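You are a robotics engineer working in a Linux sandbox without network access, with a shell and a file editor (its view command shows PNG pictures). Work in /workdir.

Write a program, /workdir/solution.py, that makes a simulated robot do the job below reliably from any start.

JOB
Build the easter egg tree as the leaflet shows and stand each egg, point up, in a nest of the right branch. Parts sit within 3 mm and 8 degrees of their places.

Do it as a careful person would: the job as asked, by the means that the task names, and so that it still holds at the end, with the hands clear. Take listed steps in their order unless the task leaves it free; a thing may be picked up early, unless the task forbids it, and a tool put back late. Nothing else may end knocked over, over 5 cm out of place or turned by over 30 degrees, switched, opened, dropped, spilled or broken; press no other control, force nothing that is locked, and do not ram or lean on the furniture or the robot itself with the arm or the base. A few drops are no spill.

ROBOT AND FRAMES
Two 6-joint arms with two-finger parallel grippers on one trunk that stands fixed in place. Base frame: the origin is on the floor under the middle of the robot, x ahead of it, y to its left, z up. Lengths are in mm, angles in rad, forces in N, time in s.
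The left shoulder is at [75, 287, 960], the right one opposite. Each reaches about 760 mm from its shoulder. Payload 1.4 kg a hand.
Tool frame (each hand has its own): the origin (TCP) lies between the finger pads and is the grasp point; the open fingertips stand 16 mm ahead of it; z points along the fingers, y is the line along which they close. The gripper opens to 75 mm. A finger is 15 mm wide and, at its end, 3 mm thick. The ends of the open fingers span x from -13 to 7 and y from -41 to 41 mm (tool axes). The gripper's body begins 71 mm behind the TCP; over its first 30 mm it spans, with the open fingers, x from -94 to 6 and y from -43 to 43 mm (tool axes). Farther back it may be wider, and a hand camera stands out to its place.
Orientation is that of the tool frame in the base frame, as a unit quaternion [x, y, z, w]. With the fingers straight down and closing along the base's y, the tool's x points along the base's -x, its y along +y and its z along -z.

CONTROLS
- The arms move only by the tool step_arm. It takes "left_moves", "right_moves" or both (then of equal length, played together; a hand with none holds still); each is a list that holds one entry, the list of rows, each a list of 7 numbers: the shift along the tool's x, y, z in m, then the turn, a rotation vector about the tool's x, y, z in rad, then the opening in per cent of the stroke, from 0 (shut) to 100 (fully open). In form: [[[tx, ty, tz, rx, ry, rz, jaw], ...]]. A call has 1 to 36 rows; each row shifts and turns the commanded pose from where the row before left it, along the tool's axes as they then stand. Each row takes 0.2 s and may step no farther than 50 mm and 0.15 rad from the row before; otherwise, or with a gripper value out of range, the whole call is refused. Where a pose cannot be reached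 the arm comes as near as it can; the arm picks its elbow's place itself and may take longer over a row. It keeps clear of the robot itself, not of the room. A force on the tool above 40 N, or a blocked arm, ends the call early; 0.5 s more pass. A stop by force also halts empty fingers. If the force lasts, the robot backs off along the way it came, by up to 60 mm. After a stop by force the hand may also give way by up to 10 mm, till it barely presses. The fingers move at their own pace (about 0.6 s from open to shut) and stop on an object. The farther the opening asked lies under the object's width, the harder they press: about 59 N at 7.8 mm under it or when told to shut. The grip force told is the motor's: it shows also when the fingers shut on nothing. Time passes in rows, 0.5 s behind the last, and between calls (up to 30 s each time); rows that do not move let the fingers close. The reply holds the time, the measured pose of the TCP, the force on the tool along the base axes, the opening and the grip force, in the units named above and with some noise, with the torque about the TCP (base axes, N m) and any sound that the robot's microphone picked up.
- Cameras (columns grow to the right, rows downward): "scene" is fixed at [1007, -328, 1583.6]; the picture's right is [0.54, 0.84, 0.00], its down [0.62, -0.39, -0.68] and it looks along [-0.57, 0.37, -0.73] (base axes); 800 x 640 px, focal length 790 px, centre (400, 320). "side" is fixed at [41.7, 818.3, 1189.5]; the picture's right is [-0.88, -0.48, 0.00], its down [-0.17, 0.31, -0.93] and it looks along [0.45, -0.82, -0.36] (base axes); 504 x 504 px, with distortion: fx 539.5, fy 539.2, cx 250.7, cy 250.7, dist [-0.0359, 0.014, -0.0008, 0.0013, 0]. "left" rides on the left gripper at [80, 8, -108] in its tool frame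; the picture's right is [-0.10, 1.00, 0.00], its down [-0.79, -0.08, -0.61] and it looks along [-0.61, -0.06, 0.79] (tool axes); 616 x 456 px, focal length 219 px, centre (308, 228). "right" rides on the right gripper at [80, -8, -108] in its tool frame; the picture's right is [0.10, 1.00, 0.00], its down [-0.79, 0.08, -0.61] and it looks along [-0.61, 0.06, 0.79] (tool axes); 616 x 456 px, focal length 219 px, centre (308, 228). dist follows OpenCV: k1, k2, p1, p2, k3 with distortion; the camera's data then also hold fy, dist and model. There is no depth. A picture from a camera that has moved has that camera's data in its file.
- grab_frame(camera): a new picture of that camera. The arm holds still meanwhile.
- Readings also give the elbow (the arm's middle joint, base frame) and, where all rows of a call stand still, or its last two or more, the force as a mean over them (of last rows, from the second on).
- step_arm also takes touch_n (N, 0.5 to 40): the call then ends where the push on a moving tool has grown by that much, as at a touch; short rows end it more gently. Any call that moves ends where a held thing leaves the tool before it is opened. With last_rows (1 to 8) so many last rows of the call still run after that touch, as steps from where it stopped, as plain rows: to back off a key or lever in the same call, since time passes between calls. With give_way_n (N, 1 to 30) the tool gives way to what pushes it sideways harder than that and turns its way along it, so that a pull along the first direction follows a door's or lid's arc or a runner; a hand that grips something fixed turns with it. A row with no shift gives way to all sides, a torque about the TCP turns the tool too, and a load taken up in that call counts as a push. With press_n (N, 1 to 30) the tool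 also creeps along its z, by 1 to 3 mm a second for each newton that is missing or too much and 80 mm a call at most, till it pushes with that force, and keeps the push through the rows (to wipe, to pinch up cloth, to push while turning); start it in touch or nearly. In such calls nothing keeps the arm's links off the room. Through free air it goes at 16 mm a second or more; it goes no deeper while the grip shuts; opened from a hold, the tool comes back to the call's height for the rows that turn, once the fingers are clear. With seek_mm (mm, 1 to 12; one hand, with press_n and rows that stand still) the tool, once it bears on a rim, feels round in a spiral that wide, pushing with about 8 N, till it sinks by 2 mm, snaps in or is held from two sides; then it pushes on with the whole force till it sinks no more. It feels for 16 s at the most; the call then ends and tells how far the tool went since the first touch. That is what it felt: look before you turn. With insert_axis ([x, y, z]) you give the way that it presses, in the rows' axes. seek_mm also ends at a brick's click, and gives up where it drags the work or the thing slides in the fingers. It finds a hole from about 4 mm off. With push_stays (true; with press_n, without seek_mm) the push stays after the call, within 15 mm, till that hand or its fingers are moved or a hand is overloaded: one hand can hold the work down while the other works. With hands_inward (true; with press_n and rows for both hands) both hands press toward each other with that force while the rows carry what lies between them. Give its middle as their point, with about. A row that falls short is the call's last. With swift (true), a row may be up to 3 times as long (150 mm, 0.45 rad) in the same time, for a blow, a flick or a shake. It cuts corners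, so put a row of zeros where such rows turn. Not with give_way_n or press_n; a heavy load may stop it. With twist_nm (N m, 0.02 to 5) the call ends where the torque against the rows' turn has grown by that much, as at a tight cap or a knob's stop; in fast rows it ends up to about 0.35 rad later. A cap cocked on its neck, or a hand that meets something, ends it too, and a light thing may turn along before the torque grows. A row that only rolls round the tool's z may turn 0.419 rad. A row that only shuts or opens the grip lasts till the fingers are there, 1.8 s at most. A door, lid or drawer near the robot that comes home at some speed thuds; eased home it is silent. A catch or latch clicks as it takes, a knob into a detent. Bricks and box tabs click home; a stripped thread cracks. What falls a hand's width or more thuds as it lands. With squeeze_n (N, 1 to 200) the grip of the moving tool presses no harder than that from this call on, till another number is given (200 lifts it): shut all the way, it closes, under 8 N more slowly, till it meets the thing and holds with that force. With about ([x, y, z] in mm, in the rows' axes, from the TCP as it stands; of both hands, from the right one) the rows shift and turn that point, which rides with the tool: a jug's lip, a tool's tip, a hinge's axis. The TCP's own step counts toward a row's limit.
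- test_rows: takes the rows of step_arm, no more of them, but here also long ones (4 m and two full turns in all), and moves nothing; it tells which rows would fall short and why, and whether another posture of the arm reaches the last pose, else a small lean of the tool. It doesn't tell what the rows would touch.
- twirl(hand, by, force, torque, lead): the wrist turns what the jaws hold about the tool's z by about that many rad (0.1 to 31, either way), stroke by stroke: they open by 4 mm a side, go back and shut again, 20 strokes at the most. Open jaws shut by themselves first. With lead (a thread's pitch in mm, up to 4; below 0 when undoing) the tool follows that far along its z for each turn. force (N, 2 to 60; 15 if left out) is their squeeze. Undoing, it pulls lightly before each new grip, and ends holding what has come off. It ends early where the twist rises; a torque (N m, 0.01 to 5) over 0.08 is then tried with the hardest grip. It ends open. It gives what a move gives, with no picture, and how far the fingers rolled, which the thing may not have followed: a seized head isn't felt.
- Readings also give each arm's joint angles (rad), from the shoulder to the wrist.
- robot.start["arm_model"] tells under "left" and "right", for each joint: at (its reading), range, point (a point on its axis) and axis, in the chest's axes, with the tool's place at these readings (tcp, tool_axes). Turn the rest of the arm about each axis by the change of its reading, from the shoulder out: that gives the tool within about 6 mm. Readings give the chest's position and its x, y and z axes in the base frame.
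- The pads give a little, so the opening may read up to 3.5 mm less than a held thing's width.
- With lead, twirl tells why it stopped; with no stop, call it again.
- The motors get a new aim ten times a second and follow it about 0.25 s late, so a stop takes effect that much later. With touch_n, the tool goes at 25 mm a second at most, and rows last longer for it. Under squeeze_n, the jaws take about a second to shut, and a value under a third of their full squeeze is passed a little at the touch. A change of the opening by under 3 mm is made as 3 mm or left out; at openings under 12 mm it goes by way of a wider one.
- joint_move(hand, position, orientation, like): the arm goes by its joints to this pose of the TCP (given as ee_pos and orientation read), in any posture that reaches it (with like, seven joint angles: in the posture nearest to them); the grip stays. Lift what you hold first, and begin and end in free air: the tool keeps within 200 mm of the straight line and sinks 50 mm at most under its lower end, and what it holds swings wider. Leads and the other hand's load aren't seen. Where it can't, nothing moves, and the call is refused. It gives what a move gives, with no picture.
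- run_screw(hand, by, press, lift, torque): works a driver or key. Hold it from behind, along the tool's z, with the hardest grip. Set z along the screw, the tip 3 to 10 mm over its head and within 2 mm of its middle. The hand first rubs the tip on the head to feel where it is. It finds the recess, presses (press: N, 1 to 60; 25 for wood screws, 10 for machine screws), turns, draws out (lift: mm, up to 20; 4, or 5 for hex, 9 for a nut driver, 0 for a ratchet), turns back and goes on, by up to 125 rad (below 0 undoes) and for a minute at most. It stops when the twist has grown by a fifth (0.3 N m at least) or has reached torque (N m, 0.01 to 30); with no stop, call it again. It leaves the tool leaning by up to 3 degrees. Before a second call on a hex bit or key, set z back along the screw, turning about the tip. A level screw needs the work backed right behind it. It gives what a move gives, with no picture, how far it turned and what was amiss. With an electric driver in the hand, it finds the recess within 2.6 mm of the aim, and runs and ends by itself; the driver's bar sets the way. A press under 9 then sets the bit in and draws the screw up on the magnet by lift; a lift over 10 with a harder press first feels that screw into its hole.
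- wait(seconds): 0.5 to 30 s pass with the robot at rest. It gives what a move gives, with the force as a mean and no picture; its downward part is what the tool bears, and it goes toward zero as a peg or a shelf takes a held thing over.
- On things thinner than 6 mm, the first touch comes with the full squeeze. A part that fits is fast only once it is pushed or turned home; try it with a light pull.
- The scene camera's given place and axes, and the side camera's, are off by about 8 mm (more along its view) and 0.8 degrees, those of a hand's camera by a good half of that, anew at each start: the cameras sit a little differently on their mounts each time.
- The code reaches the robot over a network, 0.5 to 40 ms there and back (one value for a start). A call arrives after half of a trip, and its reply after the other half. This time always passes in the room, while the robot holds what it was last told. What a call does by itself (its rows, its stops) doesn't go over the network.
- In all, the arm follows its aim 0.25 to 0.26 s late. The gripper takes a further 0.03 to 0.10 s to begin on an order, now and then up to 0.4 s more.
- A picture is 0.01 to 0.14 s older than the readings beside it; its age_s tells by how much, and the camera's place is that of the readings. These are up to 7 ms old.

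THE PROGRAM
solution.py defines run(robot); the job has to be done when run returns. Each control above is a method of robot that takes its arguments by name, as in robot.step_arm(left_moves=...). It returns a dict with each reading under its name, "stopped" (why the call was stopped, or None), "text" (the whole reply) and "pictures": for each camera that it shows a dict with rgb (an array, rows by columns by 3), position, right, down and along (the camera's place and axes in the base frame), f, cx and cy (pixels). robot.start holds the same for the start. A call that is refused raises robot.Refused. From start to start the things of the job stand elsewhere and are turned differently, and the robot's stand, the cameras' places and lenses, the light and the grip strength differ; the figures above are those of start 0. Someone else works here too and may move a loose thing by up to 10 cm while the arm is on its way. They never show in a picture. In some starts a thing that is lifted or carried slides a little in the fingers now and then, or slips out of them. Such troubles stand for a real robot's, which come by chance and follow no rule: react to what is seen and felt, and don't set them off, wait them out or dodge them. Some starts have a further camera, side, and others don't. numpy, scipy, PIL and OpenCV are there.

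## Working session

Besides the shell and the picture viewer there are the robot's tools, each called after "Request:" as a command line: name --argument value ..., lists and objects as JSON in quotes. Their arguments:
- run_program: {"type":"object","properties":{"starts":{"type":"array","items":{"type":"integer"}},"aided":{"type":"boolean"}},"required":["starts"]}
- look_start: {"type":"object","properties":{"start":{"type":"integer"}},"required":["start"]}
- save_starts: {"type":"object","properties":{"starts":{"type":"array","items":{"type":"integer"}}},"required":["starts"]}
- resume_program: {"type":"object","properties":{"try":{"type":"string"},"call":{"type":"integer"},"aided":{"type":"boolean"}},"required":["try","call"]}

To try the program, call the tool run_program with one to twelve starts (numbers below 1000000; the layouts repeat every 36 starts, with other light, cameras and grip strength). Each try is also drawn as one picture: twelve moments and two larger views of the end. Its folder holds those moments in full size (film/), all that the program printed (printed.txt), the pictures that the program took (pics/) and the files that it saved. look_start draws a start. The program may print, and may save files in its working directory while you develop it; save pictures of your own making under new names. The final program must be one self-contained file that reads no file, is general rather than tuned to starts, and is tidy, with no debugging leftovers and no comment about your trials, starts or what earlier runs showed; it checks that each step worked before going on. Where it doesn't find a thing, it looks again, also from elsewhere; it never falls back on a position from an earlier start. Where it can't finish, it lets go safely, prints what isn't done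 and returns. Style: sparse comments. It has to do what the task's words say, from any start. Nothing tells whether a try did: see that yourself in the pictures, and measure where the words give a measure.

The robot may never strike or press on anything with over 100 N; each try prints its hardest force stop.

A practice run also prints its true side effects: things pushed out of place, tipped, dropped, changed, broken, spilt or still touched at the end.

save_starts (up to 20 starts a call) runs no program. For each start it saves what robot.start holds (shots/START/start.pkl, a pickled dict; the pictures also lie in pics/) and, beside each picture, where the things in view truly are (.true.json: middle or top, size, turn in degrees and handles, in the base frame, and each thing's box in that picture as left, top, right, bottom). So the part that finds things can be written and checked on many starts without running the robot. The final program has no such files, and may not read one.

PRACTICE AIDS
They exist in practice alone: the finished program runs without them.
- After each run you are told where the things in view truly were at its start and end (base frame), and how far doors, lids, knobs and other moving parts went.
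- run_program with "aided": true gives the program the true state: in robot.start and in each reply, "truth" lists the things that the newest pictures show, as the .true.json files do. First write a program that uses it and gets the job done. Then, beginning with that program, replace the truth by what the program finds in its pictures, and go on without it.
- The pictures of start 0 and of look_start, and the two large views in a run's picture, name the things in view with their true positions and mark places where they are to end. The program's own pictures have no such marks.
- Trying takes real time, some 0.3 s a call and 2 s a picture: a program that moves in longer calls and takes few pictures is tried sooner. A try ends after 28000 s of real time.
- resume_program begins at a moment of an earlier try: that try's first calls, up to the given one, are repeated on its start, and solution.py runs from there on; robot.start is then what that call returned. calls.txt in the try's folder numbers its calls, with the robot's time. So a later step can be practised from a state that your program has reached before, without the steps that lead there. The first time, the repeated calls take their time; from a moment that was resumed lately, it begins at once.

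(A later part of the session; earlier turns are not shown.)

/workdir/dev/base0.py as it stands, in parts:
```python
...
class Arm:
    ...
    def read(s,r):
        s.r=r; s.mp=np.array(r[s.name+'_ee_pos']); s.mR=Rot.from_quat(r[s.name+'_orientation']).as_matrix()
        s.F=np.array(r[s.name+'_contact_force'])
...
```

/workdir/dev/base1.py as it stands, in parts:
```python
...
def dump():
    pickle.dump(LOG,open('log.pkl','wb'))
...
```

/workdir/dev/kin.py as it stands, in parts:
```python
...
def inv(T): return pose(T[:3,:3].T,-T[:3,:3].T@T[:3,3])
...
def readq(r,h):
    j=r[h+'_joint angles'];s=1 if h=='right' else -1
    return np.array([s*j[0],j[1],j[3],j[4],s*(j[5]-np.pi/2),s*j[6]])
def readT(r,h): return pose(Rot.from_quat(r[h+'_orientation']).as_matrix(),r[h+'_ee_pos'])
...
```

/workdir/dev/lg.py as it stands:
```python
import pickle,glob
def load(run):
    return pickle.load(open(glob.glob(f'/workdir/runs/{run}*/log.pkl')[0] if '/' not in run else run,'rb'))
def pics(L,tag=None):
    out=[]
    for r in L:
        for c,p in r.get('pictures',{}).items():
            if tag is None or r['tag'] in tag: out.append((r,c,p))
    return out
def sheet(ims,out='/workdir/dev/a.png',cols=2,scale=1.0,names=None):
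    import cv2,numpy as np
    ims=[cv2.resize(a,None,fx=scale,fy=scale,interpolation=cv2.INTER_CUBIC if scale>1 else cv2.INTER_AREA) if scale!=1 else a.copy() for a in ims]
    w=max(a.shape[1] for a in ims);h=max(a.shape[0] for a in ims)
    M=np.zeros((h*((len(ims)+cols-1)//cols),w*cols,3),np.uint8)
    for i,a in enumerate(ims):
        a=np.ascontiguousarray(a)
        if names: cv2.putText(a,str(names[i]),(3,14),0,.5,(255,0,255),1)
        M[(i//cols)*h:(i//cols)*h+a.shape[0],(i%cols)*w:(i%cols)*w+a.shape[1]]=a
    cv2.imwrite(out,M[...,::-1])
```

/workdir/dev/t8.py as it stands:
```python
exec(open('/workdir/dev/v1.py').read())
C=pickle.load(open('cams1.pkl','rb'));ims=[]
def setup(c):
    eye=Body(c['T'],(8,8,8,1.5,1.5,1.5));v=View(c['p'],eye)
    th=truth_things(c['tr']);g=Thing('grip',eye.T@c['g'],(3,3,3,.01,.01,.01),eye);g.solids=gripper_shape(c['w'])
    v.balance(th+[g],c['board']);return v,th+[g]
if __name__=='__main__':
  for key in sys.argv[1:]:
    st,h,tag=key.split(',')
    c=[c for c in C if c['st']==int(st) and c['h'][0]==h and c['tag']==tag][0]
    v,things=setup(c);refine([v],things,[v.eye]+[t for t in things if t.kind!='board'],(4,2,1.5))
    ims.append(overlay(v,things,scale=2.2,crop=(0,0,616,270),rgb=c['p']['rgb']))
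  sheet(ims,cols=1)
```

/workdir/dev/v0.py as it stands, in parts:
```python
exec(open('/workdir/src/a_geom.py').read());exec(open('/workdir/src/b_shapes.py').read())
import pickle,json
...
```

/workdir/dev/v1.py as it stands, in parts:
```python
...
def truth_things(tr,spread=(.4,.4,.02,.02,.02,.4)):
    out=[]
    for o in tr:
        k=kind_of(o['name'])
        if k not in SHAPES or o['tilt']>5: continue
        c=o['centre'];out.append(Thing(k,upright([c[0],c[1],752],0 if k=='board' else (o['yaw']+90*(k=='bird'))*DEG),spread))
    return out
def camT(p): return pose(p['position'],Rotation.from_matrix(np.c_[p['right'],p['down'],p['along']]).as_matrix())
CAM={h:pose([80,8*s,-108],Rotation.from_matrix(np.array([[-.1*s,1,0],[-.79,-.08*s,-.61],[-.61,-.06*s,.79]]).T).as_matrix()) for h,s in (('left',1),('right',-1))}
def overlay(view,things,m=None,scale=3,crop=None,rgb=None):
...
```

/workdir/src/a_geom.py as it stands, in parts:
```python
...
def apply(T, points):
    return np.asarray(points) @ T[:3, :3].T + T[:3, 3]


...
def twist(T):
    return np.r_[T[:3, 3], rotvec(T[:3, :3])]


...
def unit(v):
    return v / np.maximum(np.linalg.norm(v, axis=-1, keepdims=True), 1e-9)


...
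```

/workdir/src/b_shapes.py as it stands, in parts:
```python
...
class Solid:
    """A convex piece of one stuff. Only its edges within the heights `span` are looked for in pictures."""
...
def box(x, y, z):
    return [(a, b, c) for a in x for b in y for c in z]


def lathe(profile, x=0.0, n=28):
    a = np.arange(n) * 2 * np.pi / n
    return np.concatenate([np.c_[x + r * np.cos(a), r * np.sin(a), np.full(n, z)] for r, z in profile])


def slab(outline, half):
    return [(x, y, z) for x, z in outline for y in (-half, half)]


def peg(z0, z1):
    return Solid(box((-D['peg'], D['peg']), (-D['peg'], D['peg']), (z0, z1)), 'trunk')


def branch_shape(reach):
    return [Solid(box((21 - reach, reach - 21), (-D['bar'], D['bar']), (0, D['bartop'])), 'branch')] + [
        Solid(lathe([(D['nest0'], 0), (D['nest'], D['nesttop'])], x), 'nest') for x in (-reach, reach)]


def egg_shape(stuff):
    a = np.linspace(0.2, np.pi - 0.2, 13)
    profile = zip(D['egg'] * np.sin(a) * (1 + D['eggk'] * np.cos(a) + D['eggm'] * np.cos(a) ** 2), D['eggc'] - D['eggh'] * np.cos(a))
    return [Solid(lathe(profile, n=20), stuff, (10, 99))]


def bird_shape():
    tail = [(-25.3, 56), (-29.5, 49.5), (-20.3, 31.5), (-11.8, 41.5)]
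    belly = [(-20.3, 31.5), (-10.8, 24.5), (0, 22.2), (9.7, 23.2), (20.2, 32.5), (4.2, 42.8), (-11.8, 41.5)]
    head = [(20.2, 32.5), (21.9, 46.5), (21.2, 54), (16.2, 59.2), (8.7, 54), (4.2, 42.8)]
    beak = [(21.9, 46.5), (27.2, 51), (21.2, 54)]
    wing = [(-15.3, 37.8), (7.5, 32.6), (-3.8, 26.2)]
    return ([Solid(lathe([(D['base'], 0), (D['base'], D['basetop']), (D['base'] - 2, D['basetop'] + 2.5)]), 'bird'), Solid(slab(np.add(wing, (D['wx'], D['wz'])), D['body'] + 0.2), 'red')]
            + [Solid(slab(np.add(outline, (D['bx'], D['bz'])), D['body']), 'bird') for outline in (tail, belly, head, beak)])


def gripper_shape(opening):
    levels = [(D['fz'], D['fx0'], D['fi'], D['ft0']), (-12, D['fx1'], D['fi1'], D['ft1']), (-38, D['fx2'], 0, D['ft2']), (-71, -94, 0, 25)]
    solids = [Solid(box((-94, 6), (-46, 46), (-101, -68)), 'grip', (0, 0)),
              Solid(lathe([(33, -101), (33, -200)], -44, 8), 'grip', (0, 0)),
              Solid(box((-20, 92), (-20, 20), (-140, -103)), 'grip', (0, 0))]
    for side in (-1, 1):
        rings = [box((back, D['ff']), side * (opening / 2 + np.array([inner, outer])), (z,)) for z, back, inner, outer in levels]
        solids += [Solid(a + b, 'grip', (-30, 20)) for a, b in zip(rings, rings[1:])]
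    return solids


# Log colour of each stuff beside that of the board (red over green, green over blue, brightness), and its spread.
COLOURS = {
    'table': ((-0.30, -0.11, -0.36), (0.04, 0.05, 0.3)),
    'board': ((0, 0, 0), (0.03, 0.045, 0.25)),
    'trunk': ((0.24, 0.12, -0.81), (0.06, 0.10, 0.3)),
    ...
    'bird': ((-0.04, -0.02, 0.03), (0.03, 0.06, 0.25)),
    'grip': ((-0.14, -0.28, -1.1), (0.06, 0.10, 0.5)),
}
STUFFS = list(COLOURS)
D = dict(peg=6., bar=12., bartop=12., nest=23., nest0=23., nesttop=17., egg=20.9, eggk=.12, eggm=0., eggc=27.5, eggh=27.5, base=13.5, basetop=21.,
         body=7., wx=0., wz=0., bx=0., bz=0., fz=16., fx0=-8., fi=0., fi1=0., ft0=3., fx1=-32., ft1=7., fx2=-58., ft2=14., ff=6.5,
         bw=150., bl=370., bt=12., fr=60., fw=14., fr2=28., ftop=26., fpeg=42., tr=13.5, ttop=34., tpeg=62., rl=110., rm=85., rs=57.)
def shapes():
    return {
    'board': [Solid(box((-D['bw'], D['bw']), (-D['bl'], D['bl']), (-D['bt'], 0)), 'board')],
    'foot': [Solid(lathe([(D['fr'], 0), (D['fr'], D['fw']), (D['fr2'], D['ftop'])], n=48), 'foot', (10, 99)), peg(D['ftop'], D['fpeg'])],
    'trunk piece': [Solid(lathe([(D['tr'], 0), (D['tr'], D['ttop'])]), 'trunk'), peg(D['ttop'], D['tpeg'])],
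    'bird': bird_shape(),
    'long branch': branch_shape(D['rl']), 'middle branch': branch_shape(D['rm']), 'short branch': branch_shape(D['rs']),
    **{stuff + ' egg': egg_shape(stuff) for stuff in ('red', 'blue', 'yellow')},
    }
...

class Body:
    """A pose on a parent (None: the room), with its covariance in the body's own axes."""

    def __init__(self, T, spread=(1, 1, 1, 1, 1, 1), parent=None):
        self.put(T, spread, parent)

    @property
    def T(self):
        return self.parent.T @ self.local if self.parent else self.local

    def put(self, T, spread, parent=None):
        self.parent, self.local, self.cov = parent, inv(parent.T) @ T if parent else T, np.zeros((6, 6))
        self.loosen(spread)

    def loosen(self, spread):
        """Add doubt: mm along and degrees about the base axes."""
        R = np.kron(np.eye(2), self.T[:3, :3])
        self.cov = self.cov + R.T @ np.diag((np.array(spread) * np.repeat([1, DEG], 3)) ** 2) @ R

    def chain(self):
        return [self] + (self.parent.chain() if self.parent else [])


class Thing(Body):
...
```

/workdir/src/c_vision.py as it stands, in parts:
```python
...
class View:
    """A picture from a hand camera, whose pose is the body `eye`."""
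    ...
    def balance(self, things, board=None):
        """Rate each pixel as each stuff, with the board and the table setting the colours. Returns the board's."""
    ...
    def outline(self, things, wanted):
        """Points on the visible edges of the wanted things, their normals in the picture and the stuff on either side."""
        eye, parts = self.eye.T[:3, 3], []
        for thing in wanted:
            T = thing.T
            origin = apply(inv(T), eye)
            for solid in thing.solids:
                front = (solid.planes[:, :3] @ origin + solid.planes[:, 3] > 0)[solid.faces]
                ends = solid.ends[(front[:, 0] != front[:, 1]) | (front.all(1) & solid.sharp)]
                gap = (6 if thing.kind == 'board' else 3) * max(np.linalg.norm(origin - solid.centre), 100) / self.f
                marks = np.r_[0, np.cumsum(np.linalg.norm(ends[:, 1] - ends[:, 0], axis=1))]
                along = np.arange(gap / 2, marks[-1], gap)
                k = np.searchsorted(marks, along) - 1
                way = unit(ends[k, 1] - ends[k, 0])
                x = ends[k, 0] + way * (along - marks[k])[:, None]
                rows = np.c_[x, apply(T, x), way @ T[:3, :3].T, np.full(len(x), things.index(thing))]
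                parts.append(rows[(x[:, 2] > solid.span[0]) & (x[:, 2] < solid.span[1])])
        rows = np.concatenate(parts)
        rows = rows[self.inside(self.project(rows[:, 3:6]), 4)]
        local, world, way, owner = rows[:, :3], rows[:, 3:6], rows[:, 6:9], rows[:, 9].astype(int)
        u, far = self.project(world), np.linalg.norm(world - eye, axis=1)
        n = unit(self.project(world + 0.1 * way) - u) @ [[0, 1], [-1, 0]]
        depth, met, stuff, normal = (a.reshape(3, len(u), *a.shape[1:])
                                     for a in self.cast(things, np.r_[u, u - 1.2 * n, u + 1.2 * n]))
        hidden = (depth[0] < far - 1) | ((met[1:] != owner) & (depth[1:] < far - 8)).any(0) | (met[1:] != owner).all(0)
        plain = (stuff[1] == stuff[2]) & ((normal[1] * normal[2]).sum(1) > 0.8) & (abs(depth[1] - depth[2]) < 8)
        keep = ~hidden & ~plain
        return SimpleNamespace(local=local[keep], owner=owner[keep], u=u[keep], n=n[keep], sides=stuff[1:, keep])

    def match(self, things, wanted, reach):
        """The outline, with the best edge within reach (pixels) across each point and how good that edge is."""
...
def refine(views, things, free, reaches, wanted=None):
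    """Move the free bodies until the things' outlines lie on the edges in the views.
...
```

```bash
cd /workdir/dev; cat > cal.py <<'EOF'
from scipy.spatial import cKDTree
def rebuild(things,w):
    S=shapes();SHAPES.update(S)
    for t in things: t.solids=gripper_shape(t.w) if t.kind=='grip' else S[t.kind]
def calibrate(sets,keys,rounds=3,reach=(3,2),sig=2.0):
    """sets: list of (views,things,free,wanted)"""
    D0=dict(D)
    for rd in range(rounds):
        variants=[]
        for k in keys:
            d=.01 if k in('eggk','eggm') else .3
            D[k]+=d;variants.append((shapes(),dict(D),d));D[k]-=d
        base=shapes();SHAPES.update(base);Dn=dict(D)
        s=np.array([sig*(.05 if k in('eggk','eggm') else 1) for k in keys])
        HH=np.diag(1/s**2);gg=np.array([D0[k]-D[k] for k in keys])/s**2;Q=[];rs=[]
        for views,things,free,wanted in sets:
            def use(S,Dv):
                D.update(Dv)
                for t in things: t.solids=gripper_shape(t.w) if t.kind=='grip' and (S is base or isgrip) else S.get(t.kind,t.solids)
                D.update(Dn)
            isgrip=any(t.kind=='grip' for t in wanted)
            use(base,Dn)
            if rd==0:
                for b in free: b.cov0=b.cov.copy();b.local0=b.local.copy()
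            for b in free: b.cov=b.cov0.copy()
            st=refine(views,things,free,reach,wanted)
            Q.append(sum(a*b for a,b in st.values())/max(1,sum(a for a,b in st.values())))
            H=block_diag(np.zeros((len(keys),)*2),*[np.linalg.inv(b.cov0) for b in free]);g=np.r_[np.zeros(len(keys)),np.concatenate([np.linalg.inv(b.cov0)@twist(inv(b.local)@b.local0) for b in free])]
            for v in views:
                use(base,Dn);m=v.match(things,wanted,reach[-1]);miss=((m.goal-m.u)*m.n).sum(1)
                if not len(miss): continue
                world=np.array([apply(things[o].T,x) for o,x in zip(m.owner,m.local)])
                c=apply(inv(v.eye.T),world);push=(np.c_[m.n,-(m.n*c[:,:2]).sum(1)/c[:,2]]*v.f/c[:,2:])@v.eye.T[:3,:3].T
                J=np.zeros((len(world),len(g)))
                for i,body in enumerate(free):
                    sign=np.array([body in t.chain() for t in things])[m.owner]*1.0-(body is v.eye);T=body.T
                    al=push@T[:3,:3]*sign[:,None];J[:,len(keys)+6*i:len(keys)+6*i+6]=np.c_[al,np.cross(apply(inv(T),world),al)]
                for j,(S,Dv,d) in enumerate(variants):
                    use(S,Dv);o=v.outline(things,wanted)
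                    f=lambda a:np.c_[a.u,a.owner*50,6*(a.n[:,0]**2-a.n[:,1]**2),12*a.n[:,0]*a.n[:,1]]
                    dist,k=cKDTree(f(o)).query(f(m))
                    nn=unit(m.n+o.n[k]*np.sign((m.n*o.n[k]).sum(1))[:,None])
                    x=((o.u[k]-m.u)*nn).sum(1);J[:,j]=np.where((dist<4)&(abs(x)<1.5)&(abs(x)>.03),x/d,0)
                w=m.weight/(1+(miss/(reach[-1]/4+.2))**2)**2/.7**2;rs.append(miss[m.weight>.2])
                H=H+J.T@(J*w[:,None]);g=g+J.T@(w*miss)
            use(base,Dn);n=len(keys)
            K=H[:n,n:]@np.linalg.inv(H[n:,n:]);HH+=H[:n,:n]-K@H[n:,:n];gg+=g[:n]-K@g[n:]
        d=np.linalg.solve(HH,gg);sd=np.sqrt(np.diag(np.linalg.inv(HH)))
        for k,x in zip(keys,d): D[k]+=x
        print('q %.3f mad %.3f'%(np.mean(Q),np.median(abs(np.concatenate(rs)))),' '.join('%s=%.2f(%.2f)'%(k,D[k],e) for k,e in zip(keys,sd)),flush=True)
    SHAPES.update(shapes())
EOF
cat > t10.py <<'EOF'
exec(open('/workdir/dev/v1.py').read());exec(open('cal.py').read())
C0=pickle.load(open('cams0.pkl','rb'));sets=[];meta=[]
for st,h,tag,T,ql,mount,Tr,q,p,w,tr in C0[::2][:18]+C0[1::2][18:]:
    eye=Body(T);v=View(p,eye);th=truth_things(tr)
    g=Thing('grip',eye.T@inv(CAM[h]),(4,4,4,.01,.01,.01),eye);g.w=75;g.solids=gripper_shape(75)
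    try: v.balance(th+[g])
    except Exception as e: print(st,h,e);continue
    c=g.cov.copy();refine([v],th+[g],[g],(16,12,8),[g]);g.cov=c
    sets.append(([v],th+[g],[g],[g]));meta.append((st,h,p))
ims=[overlay(s[0][0],s[1],scale=2,crop=(200,180,420,290),rgb=m[2]['rgb']) for s,m in zip(sets,meta)][:12]
sheet(ims,cols=3)
X=np.array([(CAM[m[1]]@s[2][0].local)[:3,3] for s,m in zip(sets,meta)]);print(X.mean(0),X.std(0))
EOF
python t10.py
```

```text
Traceback (most recent call last):
  File "/workdir/dev/t10.py", line 5, in <module>
    g=Thing('grip',eye.T@inv(CAM[h]),(4,4,4,.01,.01,.01),eye);g.w=75;g.solids=gripper_shape(75)
                             ~~~^^^
KeyError: 'scene'
```

View /workdir/dev/a.png

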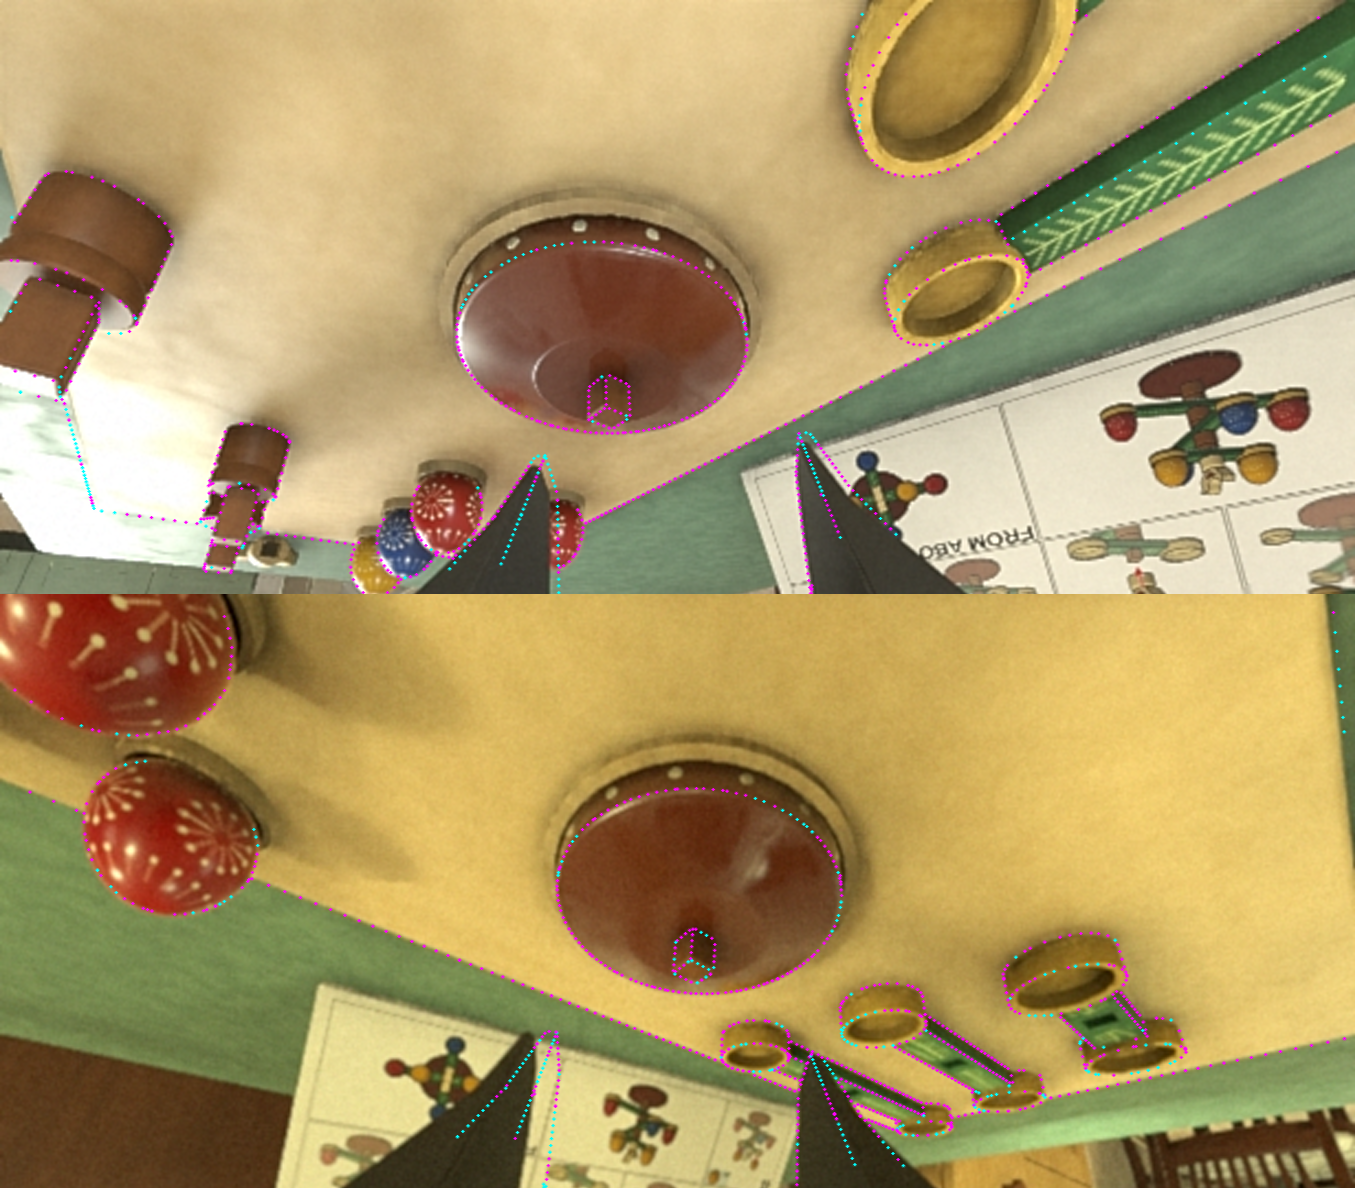

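```bash
cd /workdir/dev; sed -i "s/^C0=pickle.load(open('cams0.pkl','rb'));/C0=[c for c in pickle.load(open('cams0.pkl','rb')) if c[1] in CAM];/; s/C0\[::2\]\[:18\]+C0\[1::2\]\[18:\]/C0/" t10.py; python t10.py
```

```text
[ 0.05 -0.43 -2.63] [3.12 2.53 4.27]
```

View /workdir/dev/a.png

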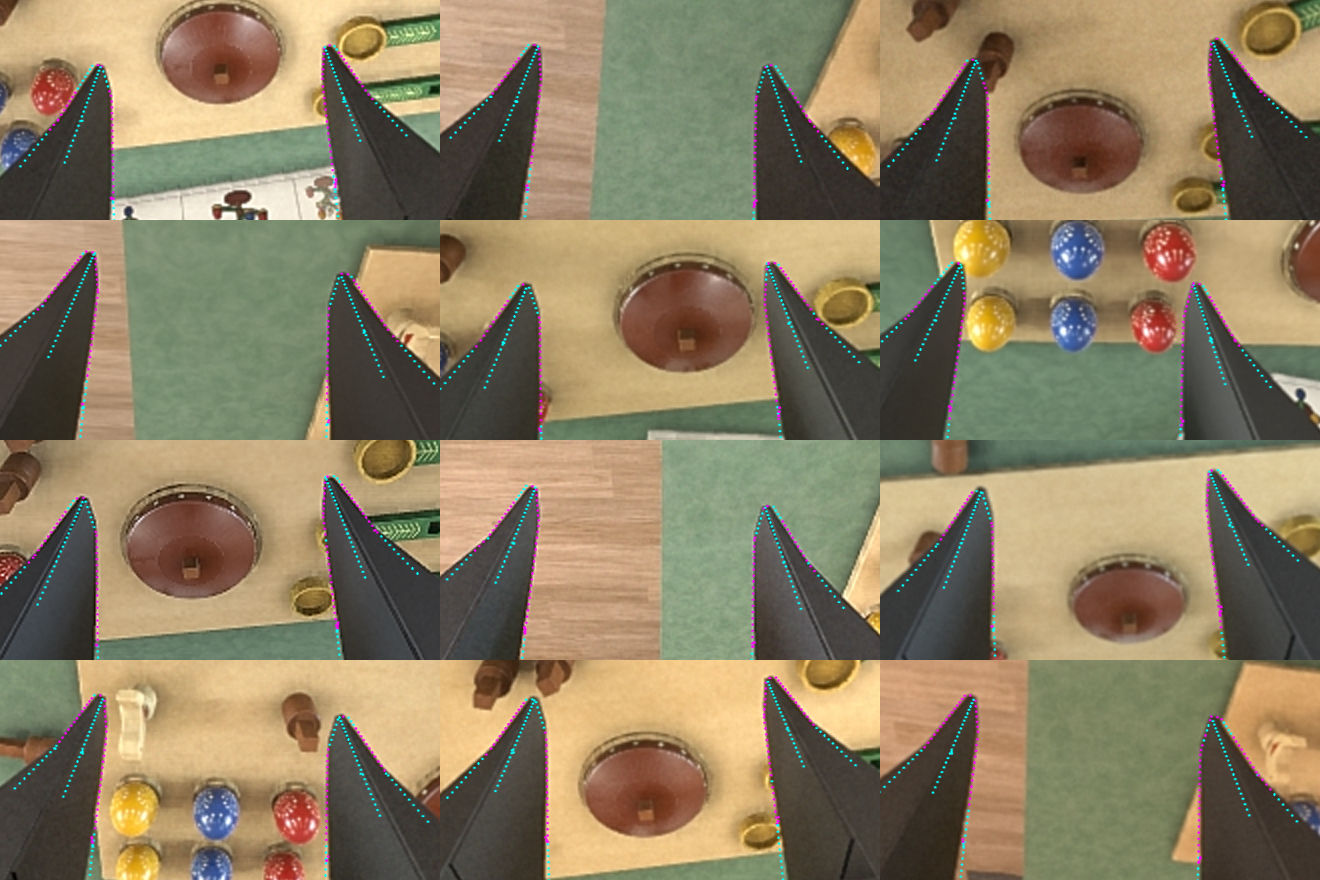

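```bash
cd /workdir; python - <<'EOF'
s=open('src/c_vision.py').read()
s=s.replace("        keep = ~hidden & ~plain\n","        keep = ~hidden & ~plain & (stuff[1:] != STUFFS.index('grip')).any(0)\n")
open('src/c_vision.py','w').write(s)
s=open('src/b_shapes.py').read()
s=s.replace("""Solid(lathe([(D['nest0'], 0), (D['nest'], D['nesttop'])], x), 'nest')""","""Solid(lathe([(D['nest0'], 0), (D['nest'], D['nest1']), (D['nest2'], D['nesttop'])], x), 'nest')""")
s=s.replace("nest0=23.,","nest0=21., nest1=5., nest2=23., fr0=61., fz0=8.,")
s=s.replace("""[Solid(lathe([(D['fr'], 0), (D['fr'], D['fw']), (D['fr2'], D['ftop'])], n=48), 'foot', (10, 99)), peg(D['ftop'], D['fpeg'])]""",
"""[Solid(lathe([(D['fr0'], D['fz0']), (D['fr'], D['fw']), (D['fr2'], D['ftop'])], n=48), 'foot'), peg(D['ftop'], D['fpeg']), Solid(lathe([(67, 0), (67, 7)]), 'board', (0, 0))]""")
s=s.replace("'grip': ((-0.14, -0.28, -1.1), (0.06, 0.10, 0.5))","'grip': ((-0.10, -0.21, -0.95), (0.05, 0.08, 0.35))")
open('src/b_shapes.py','w').write(s)
EOF
cd dev; cat >> t10.py <<'EOF'
for s,m in zip(sets,meta): s[2][0].local0=inv(CAM[m[1]])
src=open('cal.py').read().replace("b.local0=b.local.copy()","b.local0=getattr(b,'local0',b.local.copy())");exec(src)
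calibrate(sets,['fx0','fi','fi1','ft0','fx1','ft1','fx2','ft2'],rounds=4,reach=(4,2.5),sig=3)
X=np.array([(CAM[m[1]]@s[2][0].local)[:3,3] for s,m in zip(sets,meta)]);print(X.mean(0),X.std(0))
EOF
time python t10.py
cat > t11.py <<'EOF'
exec(open('/workdir/dev/t8.py').read().split("if __name__")[0]);exec(open('cal.py').read())
sets=[]
for c in C:
    if c['f']<.7 or c['tag']=='start': continue
    v,things=setup(c);things[-1].w=c['w'];th=things[:-1]
    sets.append(([v],things,[v.eye]+[t for t in th if t.kind!='board'],th))
print(len(sets))
calibrate(sets,'peg bar bartop nest nest0 nest1 nest2 nesttop egg eggk eggm eggc eggh base basetop body wx wz bx bz bw bl bt fr0 fz0 fr fw fr2 fpeg tr ttop tpeg rl rm rs'.split(),rounds=4)
EOF
time python t11.py
```

```text
[ 0.06 -0.43 -2.71] [3.15 2.53 4.29]
q 0.575 mad 0.633 fx0=-7.27(0.19) fi=-0.16(0.09) fi1=0.44(0.11) ft0=2.43(0.11) fx1=-31.06(0.23) ft1=7.41(0.11) fx2=-56.73(0.81) ft2=15.18(0.39)
q 0.713 mad 0.333 fx0=-6.64(0.14) fi=-0.37(0.06) fi1=0.37(0.08) ft0=2.08(0.08) fx1=-30.22(0.18) ft1=7.27(0.08) fx2=-54.91(0.75) ft2=17.06(0.23)
q 0.810 mad 0.301 fx0=-6.30(0.13) fi=-0.46(0.05) fi1=0.22(0.07) ft0=1.87(0.08) fx1=-29.44(0.17) ft1=7.09(0.07) fx2=-50.67(0.79) ft2=17.86(0.10)
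q 0.883 mad 0.233 fx0=-6.19(0.13) fi=-0.50(0.06) fi1=0.03(0.08) ft0=1.72(0.09) fx1=-28.72(0.17) ft1=6.92(0.08) fx2=-46.16(0.48) ft2=17.95(0.10)
[ 0.09 -0.41 -1.94] [3.2  2.52 4.44]
64
q 0.829 mad 0.336 peg=6.04(0.02) bar=12.16(0.02) bartop=11.63(0.04) nest=23.03(0.03) nest0=21.31(0.04) nest1=4.96(0.06) nest2=23.01(0.01) nesttop=16.90(0.03) egg=20.88(0.02) eggk=0.12(0.00) eggm=0.01(0.00) eggc=27.43(0.09) eggh=27.67(0.08) base=13.47(0.09) basetop=21.02(0.35) body=7.07(0.05) wx=0.20(0.17) wz=0.41(0.20) bx=0.30(0.10) bz=0.24(0.14) bw=149.45(0.04) bl=369.74(0.05) bt=11.63(0.17) fr0=60.93(0.05) fz0=7.78(0.11) fr=59.86(0.05) fw=14.44(0.07) fr2=29.13(0.53) fpeg=41.82(0.10) tr=13.52(0.02) ttop=33.91(0.09) tpeg=61.78(0.12) rl=110.12(0.05) rm=85.10(0.04) rs=57.05(0.03)
q 0.849 mad 0.289 peg=6.06(0.02) bar=12.25(0.02) bartop=11.43(0.03) nest=23.02(0.03) nest0=21.52(0.04) nest1=4.93(0.07) nest2=23.00(0.01) nesttop=16.84(0.03) egg=20.85(0.02) eggk=0.13(0.00) eggm=0.01(0.01) eggc=27.38(0.09) eggh=27.80(0.09) base=13.47(0.09) basetop=20.98(0.31) body=7.11(0.05) wx=0.37(0.23) wz=0.49(0.16) bx=0.53(0.10) bz=0.34(0.12) bw=149.13(0.03) bl=369.45(0.05) bt=11.58(0.18) fr0=60.88(0.03) fz0=7.75(0.05) fr=59.81(0.03) fw=14.66(0.04) fr2=29.19(0.06) fpeg=41.73(0.09) tr=13.53(0.02) ttop=33.80(0.09) tpeg=61.62(0.11) rl=110.14(0.05) rm=85.14(0.04) rs=57.05(0.03)
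q 0.852 mad 0.258 peg=6.07(0.02) bar=12.29(0.02) bartop=11.33(0.03) nest=23.01(0.02) nest0=21.69(0.03) nest1=4.89(0.07) nest2=23.00(0.01) nesttop=16.81(0.03) egg=20.85(0.02) eggk=0.13(0.00) eggm=0.02(0.00) eggc=27.34(0.08) eggh=27.91(0.08) base=13.44(0.10) basetop=20.88(0.20) body=7.14(0.05) wx=0.44(0.18) wz=0.61(0.17) bx=0.72(0.10) bz=0.40(0.12) bw=148.98(0.03) bl=369.27(0.05) bt=11.50(0.18) fr0=60.85(0.02) fz0=7.69(0.07) fr=59.77(0.03) fw=14.85(0.04) fr2=29.22(0.12) fpeg=41.65(0.09) tr=13.52(0.02) ttop=33.74(0.10) tpeg=61.58(0.11) rl=110.15(0.05) rm=85.16(0.04) rs=57.05(0.03)
q 0.855 mad 0.241 peg=6.08(0.02) bar=12.30(0.02) bartop=11.30(0.03) nest=22.99(0.02) nest0=21.79(0.03) nest1=4.90(0.06) nest2=22.99(0.01) nesttop=16.82(0.03) egg=20.83(0.02) eggk=0.13(0.00) eggm=0.02(0.00) eggc=27.33(0.10) eggh=27.96(0.09) base=13.43(0.10) basetop=20.91(0.61) body=7.16(0.05) wx=0.53(0.17) wz=0.74(0.18) bx=0.88(0.10) bz=0.48(0.12) bw=148.91(0.03) bl=369.17(0.05) bt=11.48(0.19) fr0=60.82(0.02) fz0=7.63(0.07) fr=59.72(0.03) fw=14.99(0.05) fr2=29.27(0.09) fpeg=41.59(0.09) tr=13.52(0.02) ttop=33.67(0.11) tpeg=61.56(0.11) rl=110.17(0.05) rm=85.14(0.04) rs=57.03(0.03)
real	0m26.278s
user	0m25.202s
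sys	0m1.429s

real	1m26.228s
user	2m1.954s
sys	0m0.548s
```

```bash
cd /workdir; python - <<'EOF'
s=open('src/b_shapes.py').read()
s=s.replace("""[Solid(box((-D['bw'], D['bw']), (-D['bl'], D['bl']), (-D['bt'], 0)), 'board')]""",
"""[Solid([p for cut, z in ((D['br'], 0), (.3 * D['br'], -.3 * D['br']), (0, -D['br']), (0, D['br'] - 12), (D['bt'], -12))
                     for p in box((cut - D['bw'], D['bw'] - cut), (cut - D['bl'], D['bl'] - cut), (z,))], 'board')]""")
s=s.replace("""Solid(box((21 - reach, reach - 21), (-D['bar'], D['bar']), (0, D['bartop'])), 'branch')""",
"""Solid(box((21 - reach, reach - 21), (-D['bar'], D['bar']), (0, D['bartop'] - D['barr'])) + box((21 - reach, reach - 21), (D['barr'] - D['bar'], D['bar'] - D['barr']), (D['bartop'],)), 'branch')""")
s=s.replace("def shapes():","D.update(br=3.,bt=1.5,barr=1.,fz=15.,fx0=-6.2,fi=-.5,fi1=0,ft0=1.7,fx1=-28.7,ft1=6.9,fx2=-46,ft2=18,nest0=21.8,eggk=.13,eggm=.02,eggh=27.9,eggc=27.4,egg=20.85,bx=.9,bz=.5,wx=.5,wz=.7,body=7.15,fr0=60.8,fz0=7.6,fr=59.7,fw=15.,fr2=29.3)\ndef shapes():")
open('src/b_shapes.py','w').write(s)
EOF
cd dev; sed -i "s/calibrate(sets,\['fx0'/calibrate(sets,['fz','ff','fx0'/; s/rounds=4,reach=(4,2.5)/rounds=7,reach=(4,2.5)/" t10.py; sed -i "s/bw bl bt/barr br bw bl bt/; s/rounds=4/rounds=6/" t11.py; export OMP_NUM_THREADS=1 OPENBLAS_NUM_THREADS=1; (python t10.py | tail -3 > t10.txt &) ; python t11.py | tail -2; cat t10.txt
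```

```text
q 0.858 mad 0.201 peg=6.10(0.02) bar=12.40(0.02) bartop=11.24(0.06) nest=22.91(0.03) nest0=22.19(0.03) nest1=5.22(0.06) nest2=22.93(0.01) nesttop=16.58(0.03) egg=20.84(0.02) eggk=0.14(0.00) eggm=0.04(0.01) eggc=26.69(0.09) eggh=27.96(0.09) base=13.56(0.09) basetop=21.15(0.37) body=7.27(0.05) wx=0.75(0.21) wz=0.07(0.17) bx=0.84(0.09) bz=-0.21(0.12) barr=0.46(0.07) br=3.42(0.11) bw=149.85(0.05) bl=370.13(0.07) bt=0.96(0.18) fr0=60.78(0.03) fz0=6.62(0.06) fr=59.44(0.03) fw=14.74(0.05) fr2=29.23(0.07) fpeg=41.02(0.08) tr=13.55(0.02) ttop=33.26(0.11) tpeg=61.23(0.11) rl=110.02(0.05) rm=84.98(0.04) rs=56.93(0.03)
q 0.859 mad 0.202 peg=6.11(0.02) bar=12.40(0.02) bartop=11.18(0.06) nest=22.90(0.03) nest0=22.22(0.03) nest1=5.26(0.09) nest2=22.93(0.01) nesttop=16.56(0.03) egg=20.84(0.02) eggk=0.14(0.00) eggm=0.05(0.00) eggc=26.63(0.09) eggh=28.00(0.09) base=13.56(0.09) basetop=20.98(0.39) body=7.28(0.05) wx=0.72(0.26) wz=0.09(0.15) bx=0.83(0.10) bz=-0.25(0.12) barr=0.40(0.08) br=3.48(0.11) bw=149.87(0.05) bl=370.14(0.07) bt=0.96(0.17) fr0=60.77(0.03) fz0=6.54(0.06) fr=59.43(0.03) fw=14.74(0.05) fr2=29.35(0.07) fpeg=40.99(0.08) tr=13.56(0.02) ttop=33.18(0.11) tpeg=61.18(0.11) rl=110.02(0.05) rm=84.98(0.04) rs=56.93(0.03)
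q 0.953 mad 0.160 fz=12.05(0.14) ff=6.55(0.13) fx0=-4.85(0.19) fi=-1.59(0.07) fi1=-1.10(0.07) ft0=1.08(0.07) fx1=-25.14(0.19) ft1=5.20(0.10) fx2=-45.88(0.26) ft2=15.60(0.12)
q 0.952 mad 0.161 fz=11.76(0.14) ff=6.55(0.12) fx0=-4.77(0.18) fi=-1.66(0.07) fi1=-1.25(0.07) ft0=1.01(0.08) fx1=-24.55(0.17) ft1=5.07(0.10) fx2=-46.00(0.27) ft2=15.38(0.13)
[ 1.91 -0.38 -1.58] [3.15 2.53 4.34]
```

```bash
cd /workdir/dev; sed -i "s/^calibrate(sets,\['fz','ff','fx0','fi',/D.update(fi=-.4,fz=14.5,fx1=-26,fx2=-47,fx0=-5.5)\ncalibrate(sets,['fz','fx0',/; s/rounds=7/rounds=5/" t10.py; export OMP_NUM_THREADS=1; python t10.py | tail -3
```

```text
q 0.947 mad 0.174 fz=13.01(0.10) fx0=-5.52(0.13) fi1=-0.31(0.05) ft0=2.18(0.05) fx1=-24.81(0.15) ft1=6.49(0.05) fx2=-42.32(0.19) ft2=16.88(0.08)
q 0.947 mad 0.177 fz=12.80(0.10) fx0=-5.50(0.13) fi1=-0.40(0.04) ft0=2.18(0.05) fx1=-24.34(0.15) ft1=6.44(0.05) fx2=-42.20(0.19) ft2=16.75(0.08)
[-0.18 -0.39  1.22] [3.24 2.53 4.45]
```

```bash
cd /workdir; cp src/b_shapes.py dev/b_shapes_param.py; python - <<'EOF'
s=open('src/b_shapes.py').read()
a=s.index("def peg(");b=s.index("# Log colour")
s=s[:a]+'''def peg(z0, z1):
    return Solid(box((-6.1, 6.1), (-6.1, 6.1), (z0, z1)), 'trunk')


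def board_shape():
    rim = ((2.3, 0), (0.7, -0.7), (0, -2.3), (0, -9.5), (0.9, -11.3))
    return [Solid([p for cut, z in rim for p in box((cut - 149.8, 149.8 - cut), (cut - 370, 370 - cut), (z,))], 'board')]


def foot_shape():
    return [Solid(lathe([(60.8, 7.3), (59.5, 15.5), (29.3, FOOT_TOP)], n=48), 'foot'), peg(FOOT_TOP, 41.8),
            Solid(lathe([(67, 0), (67, 6.8)]), 'board', UNSEEN)]


def branch_shape(reach):
    return [Solid(box((21 - reach, reach - 21), (-12.3, 12.3), (0, BAR_TOP - 0.2)), 'branch')] + [
        Solid(lathe([(22.2, 0.6), (22.9, 6), (22.9, NEST_TOP)], x), 'nest') for x in (-reach, reach)]


def egg_shape(stuff):
    a = np.linspace(0.2, np.pi - 0.2, 13)
    width = 20.85 * np.sin(a) * (1 + 0.14 * np.cos(a) + 0.05 * np.cos(a) ** 2)
    return [Solid(lathe(zip(width, 27.4 - 28 * np.cos(a)), n=20), stuff, (10, 99))]


def bird_shape():
    tail = [(-24.5, 56.5), (-28.7, 50), (-19.5, 32), (-11, 42)]
    belly = [(-19.5, 32), (-10, 25), (0.8, 22.7), (10.5, 23.7), (21, 33), (5, 43.3), (-11, 42)]
    head = [(21, 33), (22.7, 47), (22, 54.5), (17, 59.7), (9.5, 54.5), (5, 43.3)]
    beak = [(22.7, 47), (28, 51.5), (22, 54.5)]
    wing = [(-14.6, 38.7), (8.2, 33.5), (-3.1, 27.1)]
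    return [Solid(lathe([(13.5, 0), (13.5, 21.8), (11.5, 24.3)]), 'bird'), Solid(slab(wing, 7.4), 'red')] + [
        Solid(slab(outline, 7.2), 'bird') for outline in (tail, belly, head, beak)]


def hand_shape(opening):
    solids = [Solid(box((-94, 6), (-46, 46), (-101, -68)), 'grip', UNSEEN),
              Solid(lathe([(33, -101), (33, -200)], -44, 8), 'grip', UNSEEN),
              Solid(box((-20, 92), (-20, 20), (-140, -103)), 'grip', UNSEEN)]
    for side in (-1, 1):
        rings = [box((back, 6.5), side * (opening / 2 + np.array([-0.4, thick])), (z,)) for z, back, thick in
                 ((14, -5.5, 2.2), (-11, -24.3, 6.4), (-37, -43, 16.7), (-58, -92, 24), (-80, -94, 24))]
        solids += [Solid(a + b, 'grip', (-28, 20)) for a, b in zip(rings, rings[1:])]
    return solids


'''+s[b:]
a=s.index("D = dict(");b=s.index("class Body")
s=s[:a]+'''UNSEEN = (0, 0)
FOOT_TOP, TRUNK_TOP, BAR_TOP, NEST_TOP = 26.0, 34.0, 12.0, 17.3
REACH = {'long branch': 110.0, 'middle branch': 85.0, 'short branch': 57.0}
SHAPES = {
    'board': board_shape(),
    'foot': foot_shape(),
    'trunk piece': [Solid(lathe([(13.55, 0), (13.55, TRUNK_TOP)]), 'trunk'), peg(TRUNK_TOP, 62)],
    'bird': bird_shape(),
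    **{kind: branch_shape(reach) for kind, reach in REACH.items()},
    **{stuff + ' egg': egg_shape(stuff) for stuff in ('red', 'blue', 'yellow')},
}


'''+s[b:]
open('src/b_shapes.py','w').write(s)
EOF
cd dev; cat > t12.py <<'EOF'
exec(open('/workdir/dev/v1.py').read())
import kin
out=[]
C1=pickle.load(open('cams1.pkl','rb'));C0=pickle.load(open('cams.pkl','rb'))
def tryfit(p,T,tr,w,h,board):
    eye=Body(T,(8,8,8,1.5,1.5,1.5));v=View(p,eye);c=eye.cov.copy()
    th=truth_things(tr);g=Thing('grip',eye.T@inv(CAM[h]),(3,3,3,.01,.01,.01),eye);g.solids=hand_shape(w);things=th+[g]
    b=v.balance(things,board);refine([v],things,[eye],(16,8,4),th);eye.cov=c*4
    s=refine([v],things,[eye]+[t for t in th if t.kind!='board'],(4,2,1.5),th)
    n=sum(s[t][0] for t in th);return sum(s[t][0]*s[t][1] for t in th)/n,eye.T,eye.cov,b
for c,c0 in zip(C1,C0):
    f,T,cov,b=max([tryfit(c['p'],T,c['tr'],c['w'],c['h'],c['board']) for T in (c['T'],c0[3])],key=lambda a:a[0])
    out.append(dict(c,T=T,f=f,cov=cov))
P0={(c[0],c[1]):c for c in pickle.load(open('cams0.pkl','rb'))}
for run,st in (('005_start0',0),('005_start1',1)):
    L=load(run);tr=L[0]['truth'];E=None;prev=None
    for r in L:
        if r['tag']=='randpic':
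            h=r['hand'];p=r['pictures'][h]
            if E is None: c=P0[st,h];E=inv(camT(c[8]))@c[3];b=None
            f,T,cov,b=tryfit(p,camT(p)@E,tr,75,h,b);E=inv(camT(p))@T
            out.append(dict(st=st,h=h,tag='rand',T=T,f=f,cov=cov,Tr=kin.readT(r,h),q=kin.readq(r,h),p=p,w=75,tr=tr,board=b,s=prev['s']))
            print(st,'%.2f'%f,prev['s'],twist(E)*[1,1,1,1e3,1e3,1e3],np.sqrt(np.diag(cov))[:3])
        prev=r
pickle.dump(out,open('cams2.pkl','wb'));print(np.sort([c['f'] for c in out])[:25])
EOF
export OMP_NUM_THREADS=1; python t12.py
```

```text
0 0.88 [-1 -1  1 -1 -1  1] [ -7.04   0.83  -6.71 -50.27  13.85  66.73] [0.47 0.3  0.29]
0 0.86 [ 1  1 -1  1  1 -1] [ -8.27  -0.69  -6.6  -55.72   9.24  73.46] [0.46 0.28 0.28]
0 0.88 [-1 -1 -1 -1 -1  1] [ -7.32   0.25  -6.88 -50.09  13.84  67.25] [0.48 0.28 0.3 ]
0 0.88 [ 1 -1  1  1  1  1] [ -8.44   0.45  -6.11 -52.51  11.15  72.28] [0.47 0.28 0.28]
0 0.89 [-1  1 -1 -1  1 -1] [ -6.56  -0.1   -6.5  -51.27  14.56  73.67] [0.46 0.27 0.28]
0 0.87 [-1 -1  1  1 -1 -1] [ -7.04  -0.42  -5.9  -52.71   9.89  68.96] [0.36 0.27 0.27]
0 0.88 [ 1  1 -1  1 -1  1] [ -8.68  -0.24  -6.19 -53.33   6.5   69.91] [0.36 0.27 0.25]
0 0.87 [-1 -1  1  1 -1 -1] [ -6.78  -0.69  -5.91 -53.78  10.26  69.56] [0.34 0.28 0.22]
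0 0.89 [ 1 -1  1 -1 -1 -1] [ -8.45  -0.51  -6.27 -53.01   4.65  71.15] [0.37 0.3  0.23]
0 0.89 [ 1 -1 -1 -1 -1  1] [ -8.28   1.08  -7.37 -50.69   8.78  66.51] [0.52 0.32 0.33]
0 0.89 [-1  1  1 -1  1 -1] [ -6.9    0.34  -6.83 -54.59  15.62  70.62] [0.48 0.28 0.29]
0 0.87 [ 1  1 -1  1 -1 -1] [ -8.53  -0.08  -7.14 -57.15   5.27  67.79] [0.46 0.28 0.28]
0 0.86 [ 1 -1  1 -1  1  1] [ -8.61   0.1   -7.06 -52.05  10.92  70.31] [0.47 0.28 0.29]
0 0.86 [-1  1 -1  1  1 -1] [ -6.24  -0.95  -6.07 -56.08  12.15  71.75] [0.38 0.29 0.27]
1 0.90 [-1 -1  1 -1 -1  1] [-0.93 -0.59  6.95 19.99 -8.4  -6.26] [0.45 0.31 0.25]
1 0.89 [ 1  1 -1  1  1 -1] [ -3.13  -0.19   5.94  16.08 -12.57   1.01] [0.39 0.3  0.21]
1 0.88 [-1 -1 -1 -1 -1 -1] [-0.15 -0.82  6.6  21.96 -7.88 -2.84] [0.44 0.3  0.29]
1 0.90 [ 1 -1  1  1  1  1] [ -2.96  -1.19   6.72  18.01 -10.78  -1.11] [0.42 0.31 0.22]
1 0.89 [-1  1 -1 -1  1 -1] [-0.49  0.37  6.22 17.81 -5.05 -1.04] [0.49 0.3  0.29]
1 0.88 [-1 -1  1  1 -1 -1] [-0.28 -0.8   6.87 19.15 -7.93 -3.2 ] [0.45 0.31 0.3 ]
1 0.89 [ 1  1 -1  1 -1  1] [ -3.62  -0.26   5.89  17.05 -14.59  -3.35] [0.44 0.3  0.28]
1 0.89 [-1 -1  1  1  1  1] [-0.51 -0.62  6.91 17.69 -5.23 -3.19] [0.44 0.31 0.24]
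1 0.91 [ 1 -1  1 -1 -1 -1] [ -2.84  -1.42   6.25  19.8  -15.82  -0.73] [0.32 0.26 0.17]
1 0.91 [ 1 -1 -1  1 -1  1] [ -2.96  -1.32   6.63  19.69 -14.49  -4.24] [0.43 0.35 0.22]
1 0.91 [-1  1 -1 -1  1 -1] [-0.17  0.24  6.47 17.15 -6.03 -1.91] [0.43 0.33 0.25]
1 0.89 [ 1  1  1 -1 -1 -1] [ -3.55  -0.05   5.8   17.56 -16.36  -1.63] [0.42 0.32 0.22]
1 0.89 [ 1 -1  1 -1  1 -1] [ -2.71  -1.29   6.58  19.83 -11.01   1.31] [0.42 0.32 0.22]
1 0.90 [ 1  1 -1 -1  1  1] [-3.42 -0.93  5.96 18.23 -9.7  -1.42] [0.41 0.31 0.21]
[0.32 0.62 0.71 0.72 0.75 0.75 0.75 0.75 0.76 0.77 0.77 0.78 0.78 0.78 0.79 0.8  0.8  0.8  0.8  0.81 0.81 0.82 0.82 0.82 0.82]
```

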